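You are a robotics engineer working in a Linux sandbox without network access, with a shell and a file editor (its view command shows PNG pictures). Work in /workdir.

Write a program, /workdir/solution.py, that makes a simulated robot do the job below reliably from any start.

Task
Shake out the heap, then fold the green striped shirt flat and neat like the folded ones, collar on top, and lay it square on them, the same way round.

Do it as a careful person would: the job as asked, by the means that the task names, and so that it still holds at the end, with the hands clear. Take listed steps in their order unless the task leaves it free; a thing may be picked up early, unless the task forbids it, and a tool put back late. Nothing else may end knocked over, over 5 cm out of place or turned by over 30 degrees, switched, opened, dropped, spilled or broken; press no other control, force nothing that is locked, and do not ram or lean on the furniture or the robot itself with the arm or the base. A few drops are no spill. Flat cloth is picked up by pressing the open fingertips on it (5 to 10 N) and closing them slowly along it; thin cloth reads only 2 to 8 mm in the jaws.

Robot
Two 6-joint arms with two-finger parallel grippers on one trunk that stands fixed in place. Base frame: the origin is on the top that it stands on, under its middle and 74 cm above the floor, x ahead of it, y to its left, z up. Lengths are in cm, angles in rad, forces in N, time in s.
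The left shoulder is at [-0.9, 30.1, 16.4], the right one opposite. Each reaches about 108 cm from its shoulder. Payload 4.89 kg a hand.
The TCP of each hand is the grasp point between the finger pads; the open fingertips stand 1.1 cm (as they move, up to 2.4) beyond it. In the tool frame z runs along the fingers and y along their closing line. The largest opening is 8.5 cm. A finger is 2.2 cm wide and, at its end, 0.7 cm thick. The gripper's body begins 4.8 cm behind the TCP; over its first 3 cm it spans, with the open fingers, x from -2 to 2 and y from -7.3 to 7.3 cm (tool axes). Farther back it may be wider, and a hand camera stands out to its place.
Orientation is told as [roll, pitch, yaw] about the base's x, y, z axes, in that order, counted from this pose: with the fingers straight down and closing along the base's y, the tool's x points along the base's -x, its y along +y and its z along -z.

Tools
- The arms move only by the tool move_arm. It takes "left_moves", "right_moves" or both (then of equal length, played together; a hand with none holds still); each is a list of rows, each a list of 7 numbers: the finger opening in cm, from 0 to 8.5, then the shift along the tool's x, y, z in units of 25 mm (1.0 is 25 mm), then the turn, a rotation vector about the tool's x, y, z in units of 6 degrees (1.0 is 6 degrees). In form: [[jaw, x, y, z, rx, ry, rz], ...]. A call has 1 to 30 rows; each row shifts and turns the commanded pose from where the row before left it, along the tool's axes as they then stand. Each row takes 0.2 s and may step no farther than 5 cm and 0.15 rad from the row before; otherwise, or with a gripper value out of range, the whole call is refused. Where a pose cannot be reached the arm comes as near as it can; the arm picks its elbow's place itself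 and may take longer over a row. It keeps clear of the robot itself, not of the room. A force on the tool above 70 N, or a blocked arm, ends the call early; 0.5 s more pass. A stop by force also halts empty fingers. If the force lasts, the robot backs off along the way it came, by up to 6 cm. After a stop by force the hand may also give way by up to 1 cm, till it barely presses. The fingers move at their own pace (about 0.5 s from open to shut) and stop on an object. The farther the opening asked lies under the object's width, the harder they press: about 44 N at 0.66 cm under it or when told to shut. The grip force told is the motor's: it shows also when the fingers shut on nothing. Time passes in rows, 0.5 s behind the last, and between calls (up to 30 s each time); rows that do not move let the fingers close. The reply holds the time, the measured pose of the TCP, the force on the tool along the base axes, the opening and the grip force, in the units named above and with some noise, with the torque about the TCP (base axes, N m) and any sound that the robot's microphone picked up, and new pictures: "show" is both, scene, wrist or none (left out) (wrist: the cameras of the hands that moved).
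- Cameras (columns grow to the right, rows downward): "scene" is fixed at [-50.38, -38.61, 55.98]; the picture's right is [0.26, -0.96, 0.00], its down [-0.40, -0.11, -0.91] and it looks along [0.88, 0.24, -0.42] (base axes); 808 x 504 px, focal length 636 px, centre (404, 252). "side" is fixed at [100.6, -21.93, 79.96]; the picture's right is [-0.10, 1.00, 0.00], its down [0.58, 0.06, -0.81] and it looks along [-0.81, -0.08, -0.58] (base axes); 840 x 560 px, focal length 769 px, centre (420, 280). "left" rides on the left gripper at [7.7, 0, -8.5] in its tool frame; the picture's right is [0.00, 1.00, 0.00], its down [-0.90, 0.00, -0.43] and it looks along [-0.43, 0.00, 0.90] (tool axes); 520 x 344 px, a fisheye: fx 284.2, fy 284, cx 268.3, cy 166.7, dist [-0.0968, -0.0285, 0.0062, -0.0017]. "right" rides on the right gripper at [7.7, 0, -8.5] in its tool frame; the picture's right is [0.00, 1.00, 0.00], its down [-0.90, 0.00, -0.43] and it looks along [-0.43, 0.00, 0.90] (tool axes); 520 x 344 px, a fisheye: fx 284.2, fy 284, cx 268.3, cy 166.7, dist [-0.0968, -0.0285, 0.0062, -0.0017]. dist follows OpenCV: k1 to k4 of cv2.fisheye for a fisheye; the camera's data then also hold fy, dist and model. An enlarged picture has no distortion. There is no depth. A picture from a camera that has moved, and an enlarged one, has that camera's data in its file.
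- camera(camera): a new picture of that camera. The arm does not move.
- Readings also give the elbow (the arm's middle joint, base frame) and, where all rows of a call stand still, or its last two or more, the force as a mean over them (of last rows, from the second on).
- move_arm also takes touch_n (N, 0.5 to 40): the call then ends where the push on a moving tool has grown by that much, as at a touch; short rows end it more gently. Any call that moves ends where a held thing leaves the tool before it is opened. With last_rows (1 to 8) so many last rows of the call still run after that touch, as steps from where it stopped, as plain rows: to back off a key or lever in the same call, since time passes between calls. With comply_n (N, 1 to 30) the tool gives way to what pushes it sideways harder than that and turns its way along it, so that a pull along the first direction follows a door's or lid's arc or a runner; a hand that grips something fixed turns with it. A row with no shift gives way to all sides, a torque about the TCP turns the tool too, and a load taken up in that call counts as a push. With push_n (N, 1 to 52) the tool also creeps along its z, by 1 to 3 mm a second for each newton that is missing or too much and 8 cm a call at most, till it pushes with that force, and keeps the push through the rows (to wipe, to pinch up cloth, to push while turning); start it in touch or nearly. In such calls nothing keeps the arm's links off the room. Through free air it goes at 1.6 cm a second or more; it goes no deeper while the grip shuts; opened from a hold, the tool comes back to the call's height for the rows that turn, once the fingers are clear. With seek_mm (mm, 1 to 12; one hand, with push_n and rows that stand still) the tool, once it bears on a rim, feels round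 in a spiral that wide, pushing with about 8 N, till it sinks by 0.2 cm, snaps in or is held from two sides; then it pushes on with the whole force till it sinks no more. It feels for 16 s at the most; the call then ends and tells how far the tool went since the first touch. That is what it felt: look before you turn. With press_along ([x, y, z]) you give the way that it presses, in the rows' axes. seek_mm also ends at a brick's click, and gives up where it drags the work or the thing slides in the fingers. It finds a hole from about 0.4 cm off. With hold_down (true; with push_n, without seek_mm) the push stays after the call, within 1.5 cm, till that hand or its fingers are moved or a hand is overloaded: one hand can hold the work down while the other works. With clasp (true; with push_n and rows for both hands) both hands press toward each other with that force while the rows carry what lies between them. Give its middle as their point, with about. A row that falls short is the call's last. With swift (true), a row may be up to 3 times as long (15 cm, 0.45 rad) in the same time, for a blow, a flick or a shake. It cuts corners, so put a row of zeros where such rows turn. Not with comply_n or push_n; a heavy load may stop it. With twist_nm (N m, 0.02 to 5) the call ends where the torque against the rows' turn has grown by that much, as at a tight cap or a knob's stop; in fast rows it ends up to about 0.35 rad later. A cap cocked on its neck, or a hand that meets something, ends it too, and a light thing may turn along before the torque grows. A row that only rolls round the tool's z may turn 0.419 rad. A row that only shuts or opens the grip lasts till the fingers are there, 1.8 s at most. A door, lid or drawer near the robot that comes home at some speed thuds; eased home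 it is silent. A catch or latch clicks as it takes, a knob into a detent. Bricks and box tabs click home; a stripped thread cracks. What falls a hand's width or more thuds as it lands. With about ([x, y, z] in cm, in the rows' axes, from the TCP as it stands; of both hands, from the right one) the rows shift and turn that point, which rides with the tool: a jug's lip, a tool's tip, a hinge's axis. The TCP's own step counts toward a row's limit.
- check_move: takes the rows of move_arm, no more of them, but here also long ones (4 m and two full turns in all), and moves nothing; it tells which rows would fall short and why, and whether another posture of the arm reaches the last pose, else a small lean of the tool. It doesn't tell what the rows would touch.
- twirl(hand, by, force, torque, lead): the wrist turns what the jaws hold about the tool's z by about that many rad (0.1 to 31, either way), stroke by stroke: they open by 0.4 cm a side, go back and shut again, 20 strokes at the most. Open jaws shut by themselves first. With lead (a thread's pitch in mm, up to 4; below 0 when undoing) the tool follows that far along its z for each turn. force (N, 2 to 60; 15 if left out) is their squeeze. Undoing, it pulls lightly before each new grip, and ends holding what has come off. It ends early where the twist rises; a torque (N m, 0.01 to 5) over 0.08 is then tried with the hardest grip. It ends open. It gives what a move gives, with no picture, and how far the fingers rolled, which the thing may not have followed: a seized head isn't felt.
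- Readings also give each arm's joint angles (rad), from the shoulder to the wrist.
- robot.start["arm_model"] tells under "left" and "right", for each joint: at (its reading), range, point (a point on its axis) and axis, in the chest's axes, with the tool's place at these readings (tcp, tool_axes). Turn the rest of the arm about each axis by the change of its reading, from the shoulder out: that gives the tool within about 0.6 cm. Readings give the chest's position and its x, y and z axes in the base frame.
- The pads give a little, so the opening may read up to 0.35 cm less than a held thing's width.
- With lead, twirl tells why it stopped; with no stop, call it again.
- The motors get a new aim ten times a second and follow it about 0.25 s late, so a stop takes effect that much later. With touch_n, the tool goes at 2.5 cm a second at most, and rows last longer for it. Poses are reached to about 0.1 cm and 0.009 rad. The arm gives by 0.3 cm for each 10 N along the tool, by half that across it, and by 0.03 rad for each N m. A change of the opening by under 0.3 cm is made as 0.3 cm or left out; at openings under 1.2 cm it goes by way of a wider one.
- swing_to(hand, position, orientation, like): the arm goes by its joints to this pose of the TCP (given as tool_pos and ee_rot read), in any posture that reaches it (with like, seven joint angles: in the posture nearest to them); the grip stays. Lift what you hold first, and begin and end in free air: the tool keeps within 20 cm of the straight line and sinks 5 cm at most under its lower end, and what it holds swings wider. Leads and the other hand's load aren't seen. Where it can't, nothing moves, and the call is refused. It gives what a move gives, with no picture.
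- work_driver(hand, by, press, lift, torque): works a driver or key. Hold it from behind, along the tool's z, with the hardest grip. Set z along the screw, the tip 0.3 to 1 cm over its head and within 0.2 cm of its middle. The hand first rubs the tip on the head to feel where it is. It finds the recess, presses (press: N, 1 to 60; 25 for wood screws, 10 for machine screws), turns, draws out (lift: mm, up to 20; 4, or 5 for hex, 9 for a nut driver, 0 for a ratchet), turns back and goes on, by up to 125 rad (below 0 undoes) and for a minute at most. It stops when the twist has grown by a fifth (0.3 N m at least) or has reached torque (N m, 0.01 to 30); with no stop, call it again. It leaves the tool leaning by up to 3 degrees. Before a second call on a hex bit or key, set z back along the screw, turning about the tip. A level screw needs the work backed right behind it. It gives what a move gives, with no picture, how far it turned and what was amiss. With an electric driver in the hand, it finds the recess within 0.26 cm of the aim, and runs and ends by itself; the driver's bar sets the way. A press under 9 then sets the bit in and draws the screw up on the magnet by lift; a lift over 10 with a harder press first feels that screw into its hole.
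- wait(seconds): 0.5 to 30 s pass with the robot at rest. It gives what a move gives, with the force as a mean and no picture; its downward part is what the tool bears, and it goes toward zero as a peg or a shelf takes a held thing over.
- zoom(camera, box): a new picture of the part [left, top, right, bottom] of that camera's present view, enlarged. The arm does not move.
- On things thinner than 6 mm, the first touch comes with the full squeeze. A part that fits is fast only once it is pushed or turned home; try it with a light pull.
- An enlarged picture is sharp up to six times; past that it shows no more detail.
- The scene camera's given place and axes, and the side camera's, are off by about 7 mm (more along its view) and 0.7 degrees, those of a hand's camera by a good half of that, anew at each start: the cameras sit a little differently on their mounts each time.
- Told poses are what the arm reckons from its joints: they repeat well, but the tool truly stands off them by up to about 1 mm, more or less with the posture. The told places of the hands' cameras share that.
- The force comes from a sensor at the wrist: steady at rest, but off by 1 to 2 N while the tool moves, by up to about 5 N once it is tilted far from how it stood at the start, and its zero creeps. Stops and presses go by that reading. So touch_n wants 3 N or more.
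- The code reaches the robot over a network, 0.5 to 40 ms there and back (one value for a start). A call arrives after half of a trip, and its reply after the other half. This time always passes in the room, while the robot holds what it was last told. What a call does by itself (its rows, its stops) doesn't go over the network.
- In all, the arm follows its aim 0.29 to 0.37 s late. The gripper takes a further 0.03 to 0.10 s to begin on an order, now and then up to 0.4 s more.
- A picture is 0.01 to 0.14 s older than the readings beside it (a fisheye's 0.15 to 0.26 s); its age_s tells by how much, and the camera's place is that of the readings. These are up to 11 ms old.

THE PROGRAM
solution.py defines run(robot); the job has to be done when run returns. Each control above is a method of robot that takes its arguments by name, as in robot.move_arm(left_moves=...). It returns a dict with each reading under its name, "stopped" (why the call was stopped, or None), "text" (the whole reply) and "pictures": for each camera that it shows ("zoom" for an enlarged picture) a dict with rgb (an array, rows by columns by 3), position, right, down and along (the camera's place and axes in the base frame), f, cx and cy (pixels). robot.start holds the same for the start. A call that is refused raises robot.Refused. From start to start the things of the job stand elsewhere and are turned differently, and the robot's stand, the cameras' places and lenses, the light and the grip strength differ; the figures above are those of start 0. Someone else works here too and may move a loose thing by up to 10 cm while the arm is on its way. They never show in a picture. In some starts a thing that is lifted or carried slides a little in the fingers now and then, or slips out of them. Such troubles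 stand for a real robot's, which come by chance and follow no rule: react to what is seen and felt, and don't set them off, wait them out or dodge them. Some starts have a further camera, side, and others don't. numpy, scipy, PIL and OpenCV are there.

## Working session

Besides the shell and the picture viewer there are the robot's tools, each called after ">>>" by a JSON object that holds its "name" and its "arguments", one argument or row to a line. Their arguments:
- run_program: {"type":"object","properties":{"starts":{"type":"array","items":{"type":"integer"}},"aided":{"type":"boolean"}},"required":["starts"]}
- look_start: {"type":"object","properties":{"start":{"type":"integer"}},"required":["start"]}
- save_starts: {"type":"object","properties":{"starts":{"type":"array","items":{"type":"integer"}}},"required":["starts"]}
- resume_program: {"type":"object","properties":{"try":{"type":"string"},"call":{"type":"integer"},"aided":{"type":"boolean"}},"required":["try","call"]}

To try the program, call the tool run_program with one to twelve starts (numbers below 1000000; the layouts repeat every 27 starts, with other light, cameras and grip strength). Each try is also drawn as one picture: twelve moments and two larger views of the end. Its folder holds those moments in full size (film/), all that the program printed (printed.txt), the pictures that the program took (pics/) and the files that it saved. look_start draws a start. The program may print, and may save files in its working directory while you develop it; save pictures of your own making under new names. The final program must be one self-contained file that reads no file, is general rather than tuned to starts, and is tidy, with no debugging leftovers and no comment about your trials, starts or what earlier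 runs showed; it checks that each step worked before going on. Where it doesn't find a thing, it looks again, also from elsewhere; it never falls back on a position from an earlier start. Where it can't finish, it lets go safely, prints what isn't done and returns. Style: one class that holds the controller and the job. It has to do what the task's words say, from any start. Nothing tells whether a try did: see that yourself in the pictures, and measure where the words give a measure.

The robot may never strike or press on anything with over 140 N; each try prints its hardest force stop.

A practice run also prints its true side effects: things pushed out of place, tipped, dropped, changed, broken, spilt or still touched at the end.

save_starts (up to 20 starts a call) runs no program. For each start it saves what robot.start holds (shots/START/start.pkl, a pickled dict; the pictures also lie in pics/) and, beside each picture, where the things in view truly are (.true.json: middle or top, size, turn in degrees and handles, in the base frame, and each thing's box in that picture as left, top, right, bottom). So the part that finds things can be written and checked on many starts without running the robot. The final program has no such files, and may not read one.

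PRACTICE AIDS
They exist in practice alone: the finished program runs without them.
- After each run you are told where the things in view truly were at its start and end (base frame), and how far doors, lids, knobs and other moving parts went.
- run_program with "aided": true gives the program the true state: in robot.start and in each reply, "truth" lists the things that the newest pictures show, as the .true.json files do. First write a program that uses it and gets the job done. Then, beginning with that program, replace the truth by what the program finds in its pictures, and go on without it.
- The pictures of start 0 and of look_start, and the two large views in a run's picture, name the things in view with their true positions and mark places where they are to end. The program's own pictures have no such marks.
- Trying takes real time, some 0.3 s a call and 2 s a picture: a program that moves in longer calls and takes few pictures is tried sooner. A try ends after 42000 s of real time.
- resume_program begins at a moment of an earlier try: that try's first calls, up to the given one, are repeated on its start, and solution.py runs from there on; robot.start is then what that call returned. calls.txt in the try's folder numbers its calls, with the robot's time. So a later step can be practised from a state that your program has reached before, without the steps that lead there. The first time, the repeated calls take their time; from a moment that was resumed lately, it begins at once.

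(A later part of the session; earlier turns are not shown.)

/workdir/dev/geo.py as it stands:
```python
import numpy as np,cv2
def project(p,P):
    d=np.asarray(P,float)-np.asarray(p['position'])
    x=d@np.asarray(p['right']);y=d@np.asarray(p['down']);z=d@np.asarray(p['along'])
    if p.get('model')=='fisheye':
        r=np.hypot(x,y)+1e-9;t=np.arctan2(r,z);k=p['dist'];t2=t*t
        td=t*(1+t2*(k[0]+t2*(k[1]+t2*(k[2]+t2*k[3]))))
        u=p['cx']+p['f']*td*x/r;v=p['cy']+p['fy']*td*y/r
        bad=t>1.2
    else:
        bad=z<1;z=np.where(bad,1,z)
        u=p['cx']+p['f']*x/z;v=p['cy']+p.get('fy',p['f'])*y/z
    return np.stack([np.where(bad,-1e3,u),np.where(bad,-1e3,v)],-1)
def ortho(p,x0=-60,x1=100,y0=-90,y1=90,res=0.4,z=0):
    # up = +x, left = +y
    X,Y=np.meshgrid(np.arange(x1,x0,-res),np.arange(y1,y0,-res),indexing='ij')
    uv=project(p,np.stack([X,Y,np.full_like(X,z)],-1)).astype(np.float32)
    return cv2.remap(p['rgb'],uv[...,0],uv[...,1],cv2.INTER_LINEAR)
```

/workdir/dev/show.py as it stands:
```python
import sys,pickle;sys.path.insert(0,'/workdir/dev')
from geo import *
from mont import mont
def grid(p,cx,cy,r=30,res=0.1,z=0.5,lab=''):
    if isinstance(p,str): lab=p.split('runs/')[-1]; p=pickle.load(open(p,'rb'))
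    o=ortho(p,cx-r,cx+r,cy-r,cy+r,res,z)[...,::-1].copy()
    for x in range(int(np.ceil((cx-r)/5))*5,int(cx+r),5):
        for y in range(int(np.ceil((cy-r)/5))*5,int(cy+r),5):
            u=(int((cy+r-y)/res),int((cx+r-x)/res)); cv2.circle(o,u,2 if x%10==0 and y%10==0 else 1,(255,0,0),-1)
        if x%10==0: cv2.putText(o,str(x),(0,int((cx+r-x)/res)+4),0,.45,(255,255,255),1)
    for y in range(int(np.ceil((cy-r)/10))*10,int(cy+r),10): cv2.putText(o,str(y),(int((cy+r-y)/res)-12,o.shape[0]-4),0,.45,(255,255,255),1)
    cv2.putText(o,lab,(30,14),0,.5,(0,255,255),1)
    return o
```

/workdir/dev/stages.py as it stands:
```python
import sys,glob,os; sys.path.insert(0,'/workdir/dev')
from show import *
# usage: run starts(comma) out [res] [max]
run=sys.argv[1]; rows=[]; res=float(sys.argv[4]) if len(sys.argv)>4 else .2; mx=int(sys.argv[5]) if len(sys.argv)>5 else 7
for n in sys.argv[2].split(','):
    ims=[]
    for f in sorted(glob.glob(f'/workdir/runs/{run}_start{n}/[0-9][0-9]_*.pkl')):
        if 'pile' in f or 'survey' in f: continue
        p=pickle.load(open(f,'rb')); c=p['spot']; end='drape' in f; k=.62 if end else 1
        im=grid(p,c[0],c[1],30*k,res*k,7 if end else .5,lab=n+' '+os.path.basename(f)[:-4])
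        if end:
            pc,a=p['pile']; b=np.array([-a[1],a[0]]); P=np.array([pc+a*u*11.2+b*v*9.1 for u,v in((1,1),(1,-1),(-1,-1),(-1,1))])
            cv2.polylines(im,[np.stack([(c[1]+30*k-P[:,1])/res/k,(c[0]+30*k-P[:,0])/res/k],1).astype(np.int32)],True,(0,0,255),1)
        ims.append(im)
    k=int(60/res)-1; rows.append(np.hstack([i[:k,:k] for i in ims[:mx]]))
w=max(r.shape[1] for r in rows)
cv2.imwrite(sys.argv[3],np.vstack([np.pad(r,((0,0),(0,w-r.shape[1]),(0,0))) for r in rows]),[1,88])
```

>>> {"name": "run_program", "arguments": {
  "starts": [0,2,18,19,5,7],
  "aided": true
}}

```text
start 0: the program ran to its end; ended at 116 s after 57 calls; force stops 0; side effects: none; picture: runs/019_start0/film.png
truly, at the start (base frame, cm): green striped shirt middle [12.6, -16.9, 3.2], its own corners (two of the hem, then the upper outer ends) [[19.1, -21.4, 0.1], [12.9, -17.6, 0.1], [14.7, -6.0, 0.1], [12.3, -26.4, 0.1]], the middle of its top edge [7.3, -10.0, 0.5], 20% lying open; folded striped shirt middle [40.4, 11.9, 3.9], turned 54.0 degrees; folded striped shirt middle [41.2, 12.1, 1.8], turned 51.0 degrees; shirt board middle [40.6, 12.4, 2.3], turned 53.0 degrees
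truly, at the end (base frame, cm): green striped shirt middle [51.6, 46.7, 1.6], its own corners (two of the hem, then the upper outer ends) [[54.3, 42.0, 0.2], [53.0, 65.3, -4.1], [50.1, 64.9, 0.4], [50.5, 21.2, 0.2]], the middle of its top edge [46.1, 41.1, 1.1], 29% lying open; folded striped shirt middle [40.4, 11.9, 3.9], turned 54.0 degrees; folded striped shirt middle [41.3, 12.1, 1.8], turned 51.0 degrees; shirt board middle [40.6, 12.4, 2.3], turned 53.0 degrees
Not done:
the shirt is not neat on the pile
an arm has met something
an arm has met something

start 2: the program ran to its end; ended at 223 s after 110 calls; force stops 0; side effects: none; picture: runs/019_start2/film.png
truly, at the start (base frame, cm): green striped shirt middle [21.7, 21.9, 3.2], its own corners (two of the hem, then the upper outer ends) [[14.0, 19.7, 0.1], [21.0, 22.1, 0.1], [28.6, 13.2, 0.1], [14.6, 28.2, 0.1]], the middle of its top edge [30.4, 21.5, 0.5], 21% lying open; folded striped shirt middle [22.4, -19.5, 3.9], turned -100.0 degrees; shirt board middle [22.5, -20.0, 2.3], turned -101.0 degrees; folded striped shirt middle [21.8, -20.0, 1.8], turned -103.0 degrees
truly, at the end (base frame, cm): green striped shirt middle [37.2, 8.8, 1.0], its own corners (two of the hem, then the upper outer ends) [[26.3, 30.7, 1.2], [17.4, 2.6, 0.2], [42.4, -9.7, 1.0], [49.3, 20.6, 1.5]], the middle of its top edge [37.7, 5.8, 0.2], 65% lying open; folded striped shirt middle [22.4, -19.5, 3.9], turned -100.0 degrees; shirt board middle [22.5, -20.0, 2.3], turned -101.0 degrees; folded striped shirt middle [21.8, -20.0, 1.8], turned -103.0 degrees
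Not done:
the shirt is not neat on the pile

start 18: the program ran to its end; ended at 156 s after 79 calls; force stops 0; side effects: none; picture: runs/019_start18/film.png
truly, at the start (base frame, cm): green striped shirt middle [20.8, -1.2, 3.2], its own corners (two of the hem, then the upper outer ends) [[27.6, 3.0, 0.1], [21.6, -1.2, 0.1], [11.7, 5.1, 0.1], [29.4, -5.3, 0.1]], the middle of its top edge [12.4, -3.3, 0.5], 21% lying open
truly, at the end (base frame, cm): green striped shirt middle [-10.1, 26.7, 6.4], its own corners (two of the hem, then the upper outer ends) [[-8.9, 15.7, 5.1], [-11.4, 20.3, 5.1], [-10.0, 26.9, 5.7], [-13.7, 25.2, 6.7]], the middle of its top edge [-15.7, 15.9, 5.1], 28% lying open; folded striped shirt middle [-10.4, 24.0, 3.9], turned 155.0 degrees
The shirt lies folded on the pile.

start 19: the program ran to its end; ended at 152 s after 76 calls; force stops 0; side effects: none; picture: runs/019_start19/film.png
truly, at the start (base frame, cm): green striped shirt middle [16.9, -24.0, 3.1], its own corners (two of the hem, then the upper outer ends) [[24.7, -24.4, 0.1], [17.4, -24.3, 0.1], [13.1, -13.4, 0.1], [21.3, -32.2, 0.1]], the middle of its top edge [8.7, -20.6, 0.5], 21% lying open; folded striped shirt middle [22.4, 17.8, 3.9], turned 66.0 degrees; folded striped shirt middle [23.2, 18.1, 1.8], turned 63.0 degrees
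truly, at the end (base frame, cm): green striped shirt middle [22.4, 17.8, 6.4], its own corners (two of the hem, then the upper outer ends) [[13.3, 19.1, 5.1], [15.9, 21.6, 5.1], [20.5, 19.7, 5.0], [20.9, 22.5, 6.4]], the middle of its top edge [11.7, 23.0, 5.7], 29% lying open; folded striped shirt middle [22.4, 17.8, 3.9], turned 66.0 degrees
The shirt lies folded on the pile.

start 5: the program ran to its end; ended at 147 s after 75 calls; force stops 0; side effects: none; picture: runs/019_start5/film.png
truly, at the start (base frame, cm): green striped shirt middle [24.0, -25.9, 3.2], its own corners (two of the hem, then the upper outer ends) [[31.9, -27.1, 0.1], [24.6, -26.4, 0.1], [21.2, -15.2, 0.1], [27.9, -34.6, 0.1]], the middle of its top edge [16.3, -22.0, 0.5], 21% lying open; folded striped shirt middle [19.3, 20.4, 3.9], turned 105.0 degrees; folded striped shirt middle [19.7, 21.1, 1.8], turned 102.0 degrees
truly, at the end (base frame, cm): green striped shirt middle [20.6, 20.3, 6.5], its own corners (two of the hem, then the upper outer ends) [[11.8, 14.1, 5.1], [13.9, 17.1, 5.1], [17.6, 20.5, 5.1], [18.6, 22.1, 7.9]], the middle of its top edge [9.7, 16.8, 5.1], 27% lying open; folded striped shirt middle [19.3, 20.4, 3.9], turned 105.0 degrees
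The shirt lies folded on the pile.

start 7: the program ran to its end; ended at 98 s after 44 calls; force stops 0; side effects: none; picture: runs/019_start7/film.png
truly, at the start (base frame, cm): green striped shirt middle [16.0, -13.5, 3.2], its own corners (two of the hem, then the upper outer ends) [[21.0, -19.7, 0.1], [16.1, -14.3, 0.1], [21.0, -3.7, 0.1], [13.0, -22.6, 0.1]], the middle of its top edge [12.8, -5.4, 0.5], 21% lying open; folded striped shirt middle [44.5, 9.6, 3.9], turned 69.0 degrees; folded striped shirt middle [45.3, 9.9, 1.8], turned 67.0 degrees; shirt board middle [44.5, 10.1, 2.3], turned 68.0 degrees
truly, at the end (base frame, cm): green striped shirt middle [41.9, 44.8, 2.3], its own corners (two of the hem, then the upper outer ends) [[39.8, 31.6, 3.7], [50.5, 56.6, 2.3], [53.6, 57.2, 0.2], [39.7, 26.9, 0.5]], the middle of its top edge [41.7, 47.0, 0.2], 26% lying open; folded striped shirt middle [44.5, 9.6, 3.9], turned 69.0 degrees; shirt board middle [44.5, 10.1, 2.3], turned 68.0 degrees; folded striped shirt middle [45.3, 9.9, 1.8], turned 67.0 degrees
Not done:
the shirt is not neat on the pile
an arm has met something
an arm has met something
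```

```bash
cd /workdir; for n in 0 7 2; do echo == $n; cut -d'|' -f1 runs/019_start$n/log.txt | grep -E "cost|seen|SHORT|shut|RELEASE|inspect" | cut -c1-420; done;  python dev/stages.py 019 0,7,2,18,19,5 /tmp/s.jpg .25 8; python dev/ends.py 019 18,19,5 /tmp/e.jpg 2
```

```text
== 0
[drag cost 0.2 left sw0 [0 0]/[0 0]] t=7 r=56 
[shut True] t=21 r=601 l:[ 12.1 -16.3   3.9] w=1.04 g=43 F=[ 2  2 10] r:[ 26.4 -12.   47.6] w=8.52 g=0 F=[2 0 0] 
[seen halved 0.24/0.46 area 352  u [20.2 42.5]] t=30 r=824 
[shake cost 5.9 left sw0 [0 0]/[ 30 -38] right sw0 [30  0]/[-15 -14]] t=30 r=828 
[shut True] t=49 r=997 l:[19.8 12.7  2.7] w=0.44 g=44 F=[0 0 2] r:[ 14.1 -10.8   2.8] w=0.36 g=8 F=[1 1 0] 
[RELEASE ^^^^^^^^^^^^^^^^^^^^^^^^^^^^^^^^^^^^^^^^^^^^^^^^^^^^^^^^^^^^^^^^^^^^^^^^   File "solution.py", line 1165, in send     super().send(rows, **k)     ~~~~~~~~~~~~^^^^^^^^^^^   File "solution.py", line 517, in send     raise RuntimeError("an arm has met something") RuntimeError: an arm has met something ] t=60 r=1300 l:[50.  63.3 30.8] w=0.44 g=44 F=[ 0 -1  0] r:[49.9 24.  30.8] w=0.36 g=7 F=[-1  0 -1] 
[seen halved 0.29/0.54 area 441  u [19.4 33.6]] t=87 r=1674 
[shake cost 1.5 left sw0 [0 0]/[ 30 -38] right sw0 [0 0]/[-15 -14]] t=87 r=1676 
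[shut True] t=98 r=1809 l:[54.7 59.   3. ] w=0.32 g=44 F=[0 0 3] r:[47.4 24.   2.7] w=0.36 g=44 F=[0 2 5] 
[RELEASE ^^^^^^^^^^^^^^^^^^^^^^^^^^^^^^^^^^^^^^^^^^^^^^^^^^^^^^^^^^^^^^^^^^^^^^^^   File "solution.py", line 1165, in send     super().send(rows, **k)     ~~~~~~~~~~~~^^^^^^^^^^^   File "solution.py", line 517, in send     raise RuntimeError("an arm has met something") RuntimeError: an arm has met something ] t=107 r=2014 l:[50.5 62.6 29.8] w=0.28 g=44 F=[-1  0  0] r:[49.7 24.  30.6] w=0.36 g=44 F=[-1  0 -1] 
== 7
[drag cost 0.0 left sw0 [0 0]/[0 0]] t=7 r=52 
[shut True] t=16 r=550 l:[ 16.2 -15.3   3.8] w=0.79 g=40 F=[-2  0  7] r:[41.9 -7.1 43.3] w=8.51 g=0 F=[0 0 0] 
[seen halved 0.25/0.45 area 413  u [19.9 41.8]] t=25 r=792 
[shake cost 6.3 left sw0 [0 0]/[ 15 -57] right sw-45 [21 21]/[-21   0]] t=25 r=797 
[shut True] t=39 r=920 l:[35.2 -3.4  2.8] w=0.4 g=41 F=[-1  2  8] r:[ 29.5 -25.2   3.1] w=0.2 g=8 F=[1 1 0] 
[RELEASE ^^^^^^^^^^^^^^^^^^^^^^^^^^^^^^^^^^^^^^^^^^^^^^^^^^^^^^^^^^^^^^^^^^^^^^^^   File "solution.py", line 1165, in send     super().send(rows, **k)     ~~~~~~~~~~~~^^^^^^^^^^^   File "solution.py", line 517, in send     raise RuntimeError("an arm has met something") RuntimeError: an arm has met something ] t=53 r=1283 l:[46.6 57.8 16.1] w=0.36 g=41 F=[ 0 -1 -1] r:[36.4 22.6 16.2] w=0.2 g=8 F=[-1  0 -1] 
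[seen halved 0.49/0.67 area 717 [None, [-15.7, 22.7], [-14.8, 15.6]] u [19.2 42.4]] t=63 r=1393 
[spread cost 1.8 right sw0 [0 0]/[-15   0] left sw0 [0 0]/[-15   0]] t=63 r=1395 
[shut True] t=74 r=1557 l:[60.2 47.   2.7] w=0.32 g=10 F=[0 2 5] r:[55.9 23.2  2.6] w=0.29 g=5 F=[ 0 -2  6] 
[RELEASE ^^^^^^^^^^^^^^^^^^^^^^^^^^^^^^^^^^^^^^^^^^^^^^^^^^^^^^^^^^^^^^^^^^^^^^^^   File "solution.py", line 1165, in send     super().send(rows, **k)     ~~~~~~~~~~~~^^^^^^^^^^^   File "solution.py", line 517, in send     raise RuntimeError("an arm has met something") RuntimeError: an arm has met something ] t=80 r=1708 l:[48.4 56.3 52. ] w=0.29 g=9 F=[0 0 0] r:[39.4 31.6 51.5] w=0.2 g=41 F=[-2  1 -1] 
== 2
[drag cost 0.0 right sw0 [0 0]/[0 0]] t=6 r=47 
[shut True] t=17 r=599 l:[41.9  7.2 43.2] w=8.53 g=0 F=[0 0 0] r:[20.  22.9  3.6] w=1.59 g=33 F=[-2 -1  8] 
[seen halved 0.24/0.45 area 372  u [19.8 42.7]] t=25 r=805 
[shake cost 3.3 left sw0 [-30   0]/[-15   0] right sw0 [0 0]/[  0 -15]] t=25 r=808 
[shut True] t=42 r=1059 l:[17.9 24.6  2.8] w=0.32 g=11 F=[1 0 3] r:[33.9  5.9  2.7] w=0.36 g=15 F=[ 2 -1  7] 
[seen halved 0.25/0.47 area 744  u [20.1 56.1]] t=58 r=1361 
[spread cost 0.8 right sw0 [0 0]/[  0 -15] left sw0 [0 0]/[0 0]] t=58 r=1365 
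[shut True] t=72 r=1516 l:[32.8 26.4  2.7] w=0.56 g=5 F=[-2  0  7] r:[53.1 13.3  2.6] w=0.36 g=14 F=[ 0 -1  4] 
[seen halved 0.70/0.77 area 1147 [[-13.5, -12.9], [-19.2, 16.2], [-22.1, 12.9]] u [ 4.9 42.1]] t=88 r=1866 
[shake cost 0.7 left sw0 [0 0]/[ 0 15] right sw0 [0 0]/[ 0 15]] t=88 r=1870 
[shut True] t=101 r=1987 l:[50.9 31.4  2.7] w=0.44 g=35 F=[-1 -1  5] r:[37.7 -5.7  2.6] w=0.32 g=35 F=[1 1 5] 
[seen halved 0.54/0.62 area 854 [[12.4, 16.8], [-15.6, 15.7], [-15.6, 15.5]] u [ 2.2 37.4]] t=116 r=2252 
[spread cost 1.5 left sw0 [15  0]/[0 0] right sw0 [0 0]/[  0 -15]] t=116 r=2256 
[shut True] t=134 r=2449 l:[25.9 29.2  2.7] w=0.32 g=10 F=[1 3 6] r:[16.9  6.9  2.7] w=0.4 g=12 F=[ 0 -2  8] 
[seen flat 0.91/0.76 area 1339 [[-15.7, 15.2], [-15.3, 16.2], [-18.7, 19.3]] u [ 0.6 42.7]] t=151 r=2820 
[halve cost 0.2 left sw0 [0 0]/[  0 -15] right sw0 [0 0]/[  0 -15]] t=151 r=2824 
[shut True] t=164 r=2927 l:[44.7 15.   2.6] w=0.32 g=15 F=[0 1 5] r:[32.1 -5.3  2.6] w=0.32 g=35 F=[2 1 5] 
[seen halved 0.51/0.94 area 772 [None, [-16.2, 15.9], [-20.3, 19.2]] u [19.7 43.4]] t=176 r=3096 
[drape cost 1.8 left sw0 [15  0]/[15 14] right sw0 [0 0]/[ 0 30]] t=180 r=3110 
[shut False] t=192 r=3261 l:[44.7 13.9  2.9] w=0.68 g=20 F=[ 4 -3 12] r:[58.   6.6  2.7] w=0.4 g=35 F=[-5 -1 19] 
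[seen halved 0.43/0.78 area 734 [None, [-16.0, 12.9], [-20.8, 16.7]] u [19.6 43.8]] t=198 r=3314 
[shake cost 0.7 left sw0 [0 0]/[ 0 15] right sw0 [0 0]/[ 0 15]] t=198 r=3317 
[shut True] t=210 r=3525 l:[53.2 17.2  2.8] w=0.52 g=23 F=[ 0 -2  9] r:[ 41.5 -13.1   2.8] w=0.64 g=20 F=[-2 -2 11] 
```

View /tmp/s.jpg

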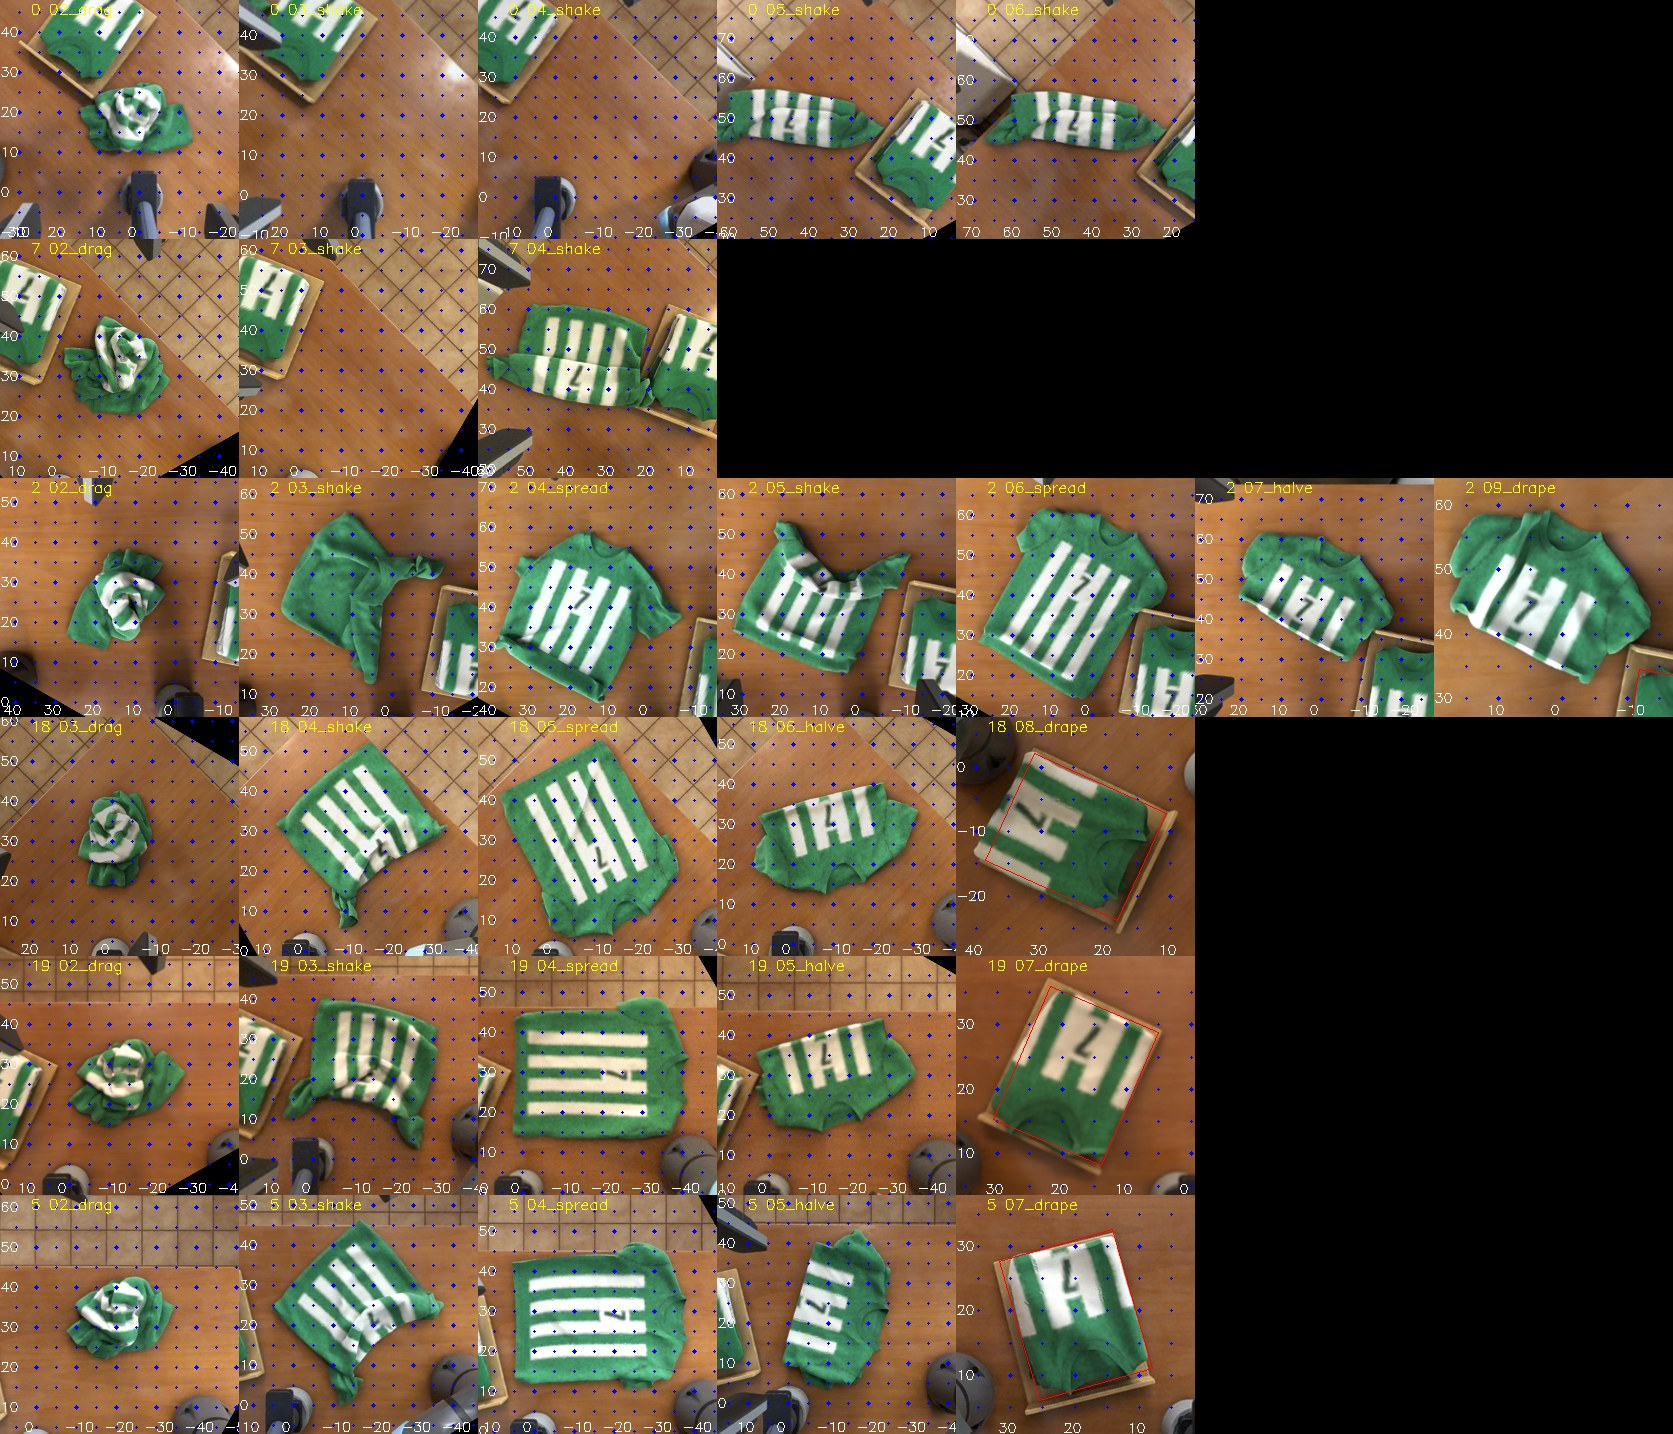

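View /tmp/e.jpg

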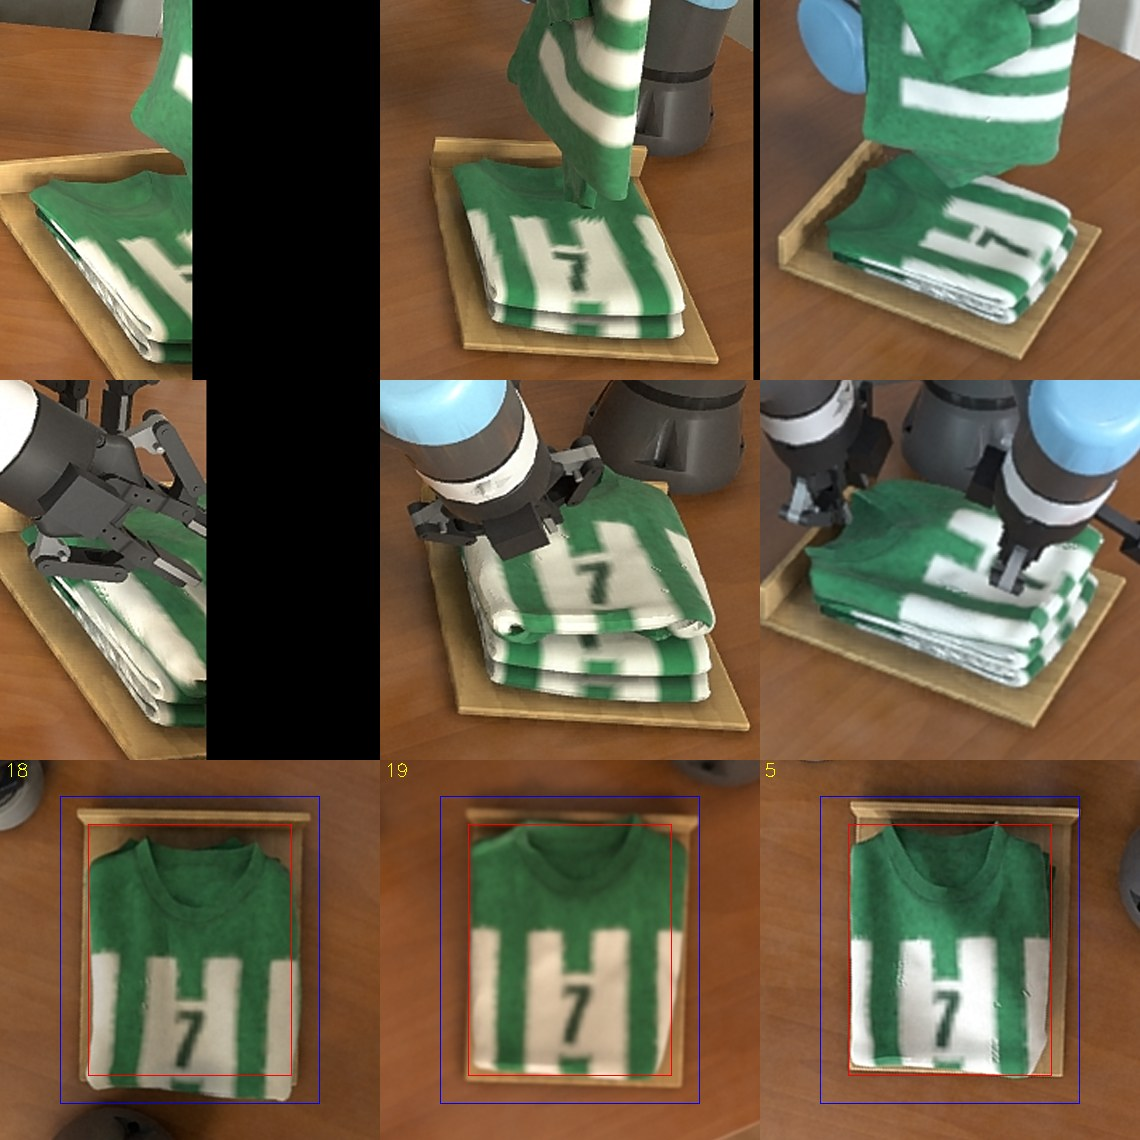

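```bash
cd /workdir; ls runs/019_start0/pics runs/019_start0/film; python - <<'E'
import cv2,glob,numpy as np
ims=[cv2.resize(cv2.imread(f),(640,420)) for f in ['shots/0/pics/000_scene.png','shots/0/pics/000_side.png',sorted(glob.glob('runs/019_start0/pics/*_side.png'))[-1],'shots/7/pics/000_scene.png','shots/7/pics/000_side.png',sorted(glob.glob('runs/019_start7/pics/*_side.png'))[-1]]]
cv2.imwrite('/tmp/a.jpg',np.vstack([np.hstack(ims[:3]),np.hstack(ims[3:])]))
E
```

```text
runs/019_start0/film:
00_0s.png
01_7s.png
02_21s.png
03_27s.png
04_41s.png
05_55s.png
06_68s.png
07_85s.png
08_93s.png
09_101s.png
10_114s.png
11_116s.png

runs/019_start0/pics:
000_left.json
000_left.png
000_right.json
000_right.png
000_scene.json
000_scene.png
000_side.json
000_side.png
002_left.json
002_left.png
003_right.json
003_right.png
006_right.json
006_right.png
007_zoom.json
007_zoom.png
016_side.json
016_side.png
020_side.json
020_side.png
022_left.json
022_left.png
023_zoom.json
023_zoom.png
036_side.json
036_side.png
043_right.json
043_right.png
044_zoom.json
044_zoom.png
047_left.json
047_left.png
048_zoom.json
048_zoom.png
050_left.json
050_left.png
051_zoom.json
051_zoom.png
054_left.json
054_left.png
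055_zoom.json
055_zoom.png
065_side.json
065_side.png
```

View /tmp/a.jpg

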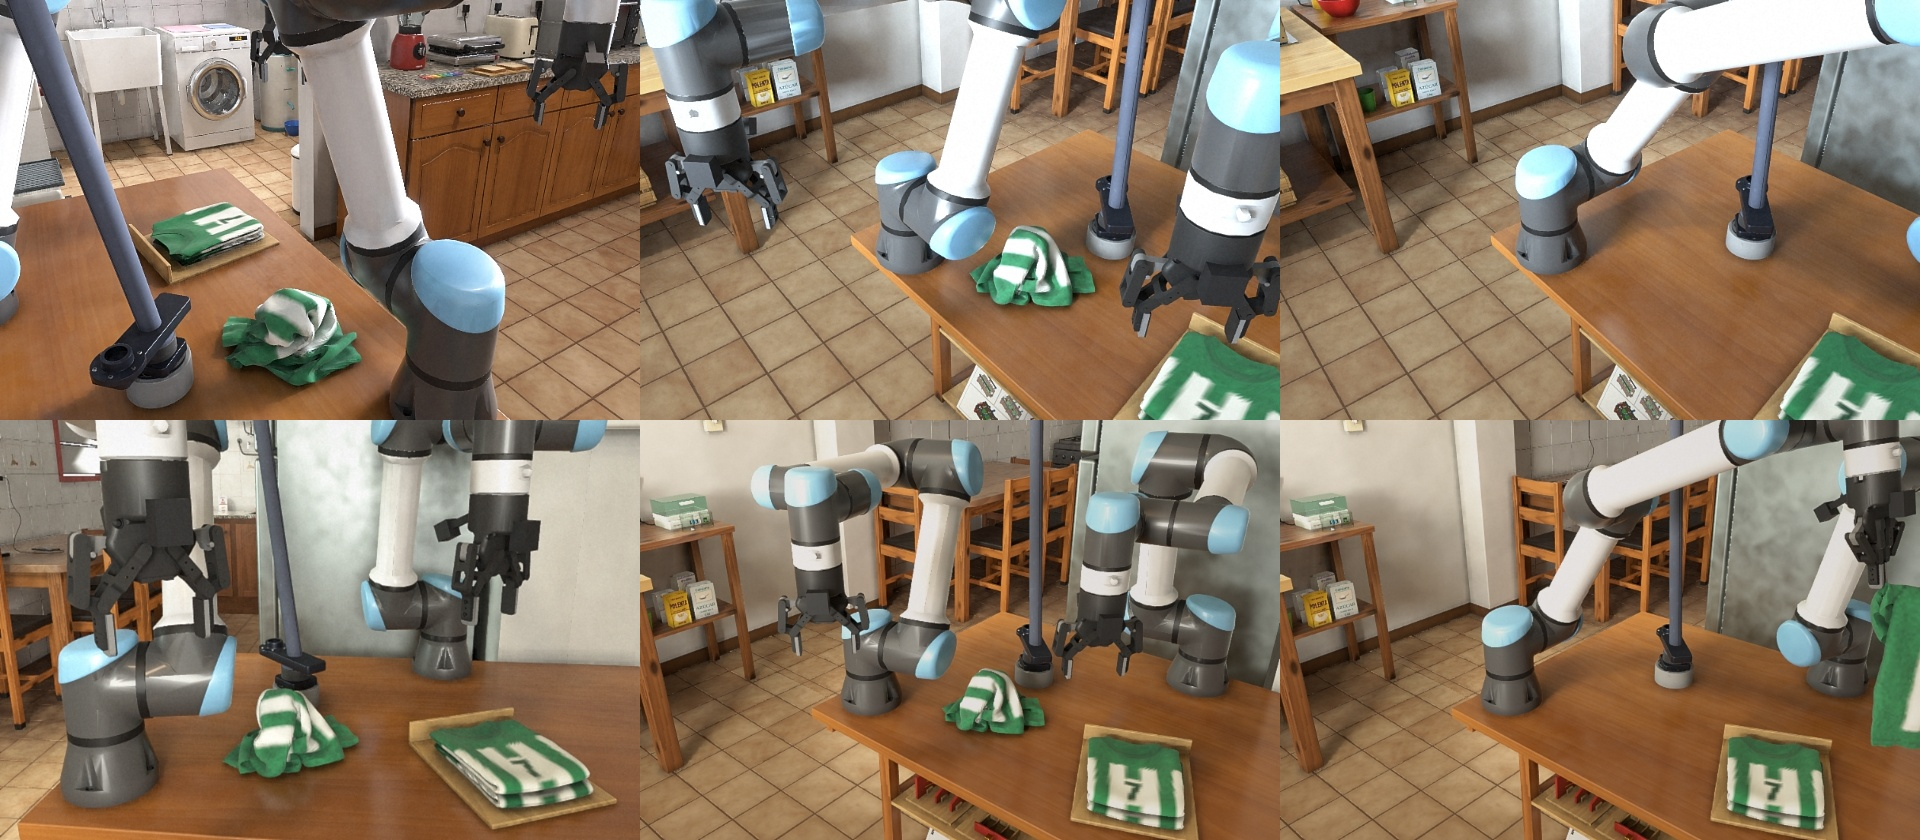

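View /workdir/runs/019_start0/film.png

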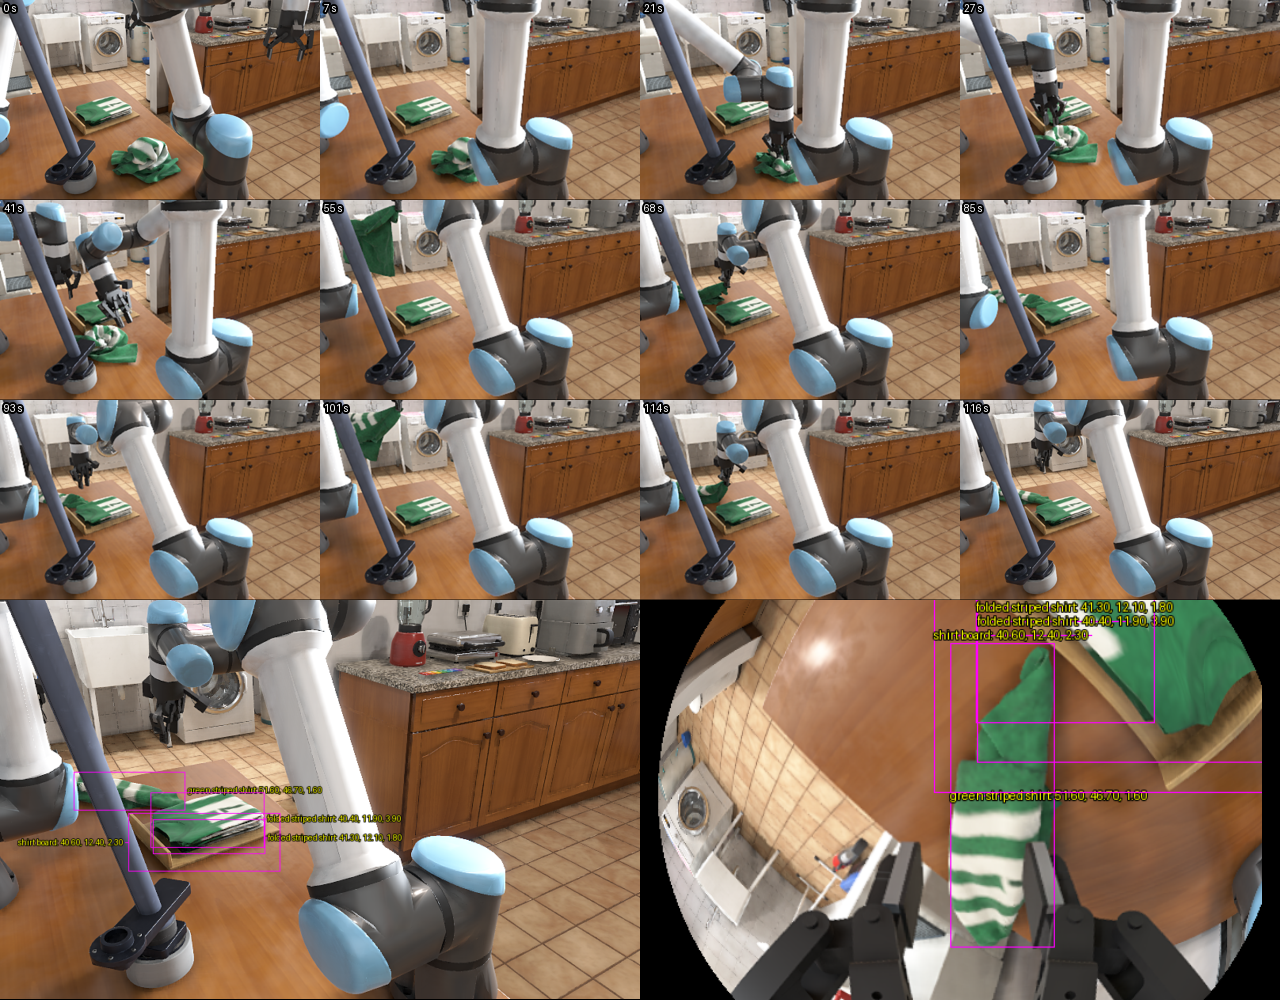

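```bash
cd /workdir; python - <<'E'
import cv2,glob,numpy as np,json
L=json.load(open('dev/layouts.json'))
for n in range(27): print(n,np.round(L[str(n)]['table'][0]),round(np.degrees(np.arctan2(*L[str(n)]['table'][1][::-1]))),np.round(L[str(n)]['table'][2])*2, end=' | ' if n%3<2 else '\n')
fs=['runs/019_start0/pics/002_left.png','runs/019_start0/pics/050_left.png','runs/019_start0/pics/054_left.png']+[f for f in sorted(glob.glob('runs/019_start7/pics/*_left.png')+glob.glob('runs/019_start7/pics/*_right.png'))][-3:]
print(fs)
ims=[cv2.resize(cv2.imread(f),(650,430)) for f in fs]
cv2.imwrite('/tmp/a.jpg',np.vstack([np.hstack(ims[:3]),np.hstack(ims[3:])]))
E
cat runs/019_start7/calls.txt | tr '\n' ';'
```

```text
0 [22. 22.] 44 [100.  80.] | 1 [ 7. -5.] 45 [ 80. 120.] | 2 [34. -7.] 1 [ 80. 120.]
3 [14. -5.] 46 [ 80. 120.] | 4 [14. -6.] 45 [ 80. 120.] | 5 [19.  7.] 0 [ 54. 118.]
6 [13. 12.] 0 [ 76. 120.] | 7 [27. 18.] 44 [104.  80.] | 8 [13. -6.] 45 [ 80. 120.]
9 [ 7. -5.] 44 [ 78. 120.] | 10 [ 21. -13.] 44 [ 80. 120.] | 11 [14. 12.] 0 [ 74. 118.]
12 [7. 6.] 89 [120.  76.] | 13 [34. -6.] 0 [ 80. 120.] | 14 [14. -6.] 44 [ 80. 122.]
15 [ 23. -23.] 44 [ 80. 112.] | 16 [ 17. -15.] 45 [ 80. 120.] | 17 [34. -6.] 1 [ 78. 118.]
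18 [-9.  7.] 45 [ 80. 120.] | 19 [8. 7.] 0 [ 76. 120.] | 20 [-7.  8.] 45 [ 80. 120.]
21 [8. 8.] 0 [ 76. 120.] | 22 [14. -6.] 45 [ 80. 120.] | 23 [13. 12.] 0 [ 76. 120.]
24 [10.  8.] 0 [ 72. 120.] | 25 [14. -5.] 44 [ 76. 120.] | 26 [12. 12.] 0 [ 76. 120.]
['runs/019_start0/pics/002_left.png', 'runs/019_start0/pics/050_left.png', 'runs/019_start0/pics/054_left.png', 'runs/019_start7/pics/021_right.png', 'runs/019_start7/pics/040_right.png', 'runs/019_start7/pics/043_left.png']
1 2.8 s move_arm;2 2.9 s camera;3 2.9 s camera;4 6.9 s move_arm;5 6.9 s camera;6 6.9 s zoom;7 10.7 s move_arm;8 12.2 s move_arm;9 13.6 s move_arm;10 15.8 s move_arm;11 16.7 s move_arm;12 16.7 s camera;13 19.2 s move_arm;14 21.1 s move_arm;15 21.1 s camera;16 25.2 s move_arm;17 25.2 s camera;18 25.3 s zoom;19 34.6 s move_arm;20 36.1 s move_arm;21 37.5 s move_arm;22 39.2 s move_arm;23 45.4 s move_arm;24 47.3 s move_arm;25 49.0 s move_arm;26 49.1 s camera;27 53.2 s move_arm;28 55.5 s move_arm;29 56.6 s move_arm;30 57.6 s move_arm;31 60.4 s move_arm;32 60.4 s camera;33 60.4 s zoom;34 63.1 s move_arm;35 63.2 s camera;36 63.2 s zoom;37 69.5 s move_arm;38 70.9 s move_arm;39 72.6 s move_arm;40 74.1 s move_arm;41 79.5 s move_arm;42 95.9 s move_arm;43 97.0 s move_arm;44 98.0 s move_arm;
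```

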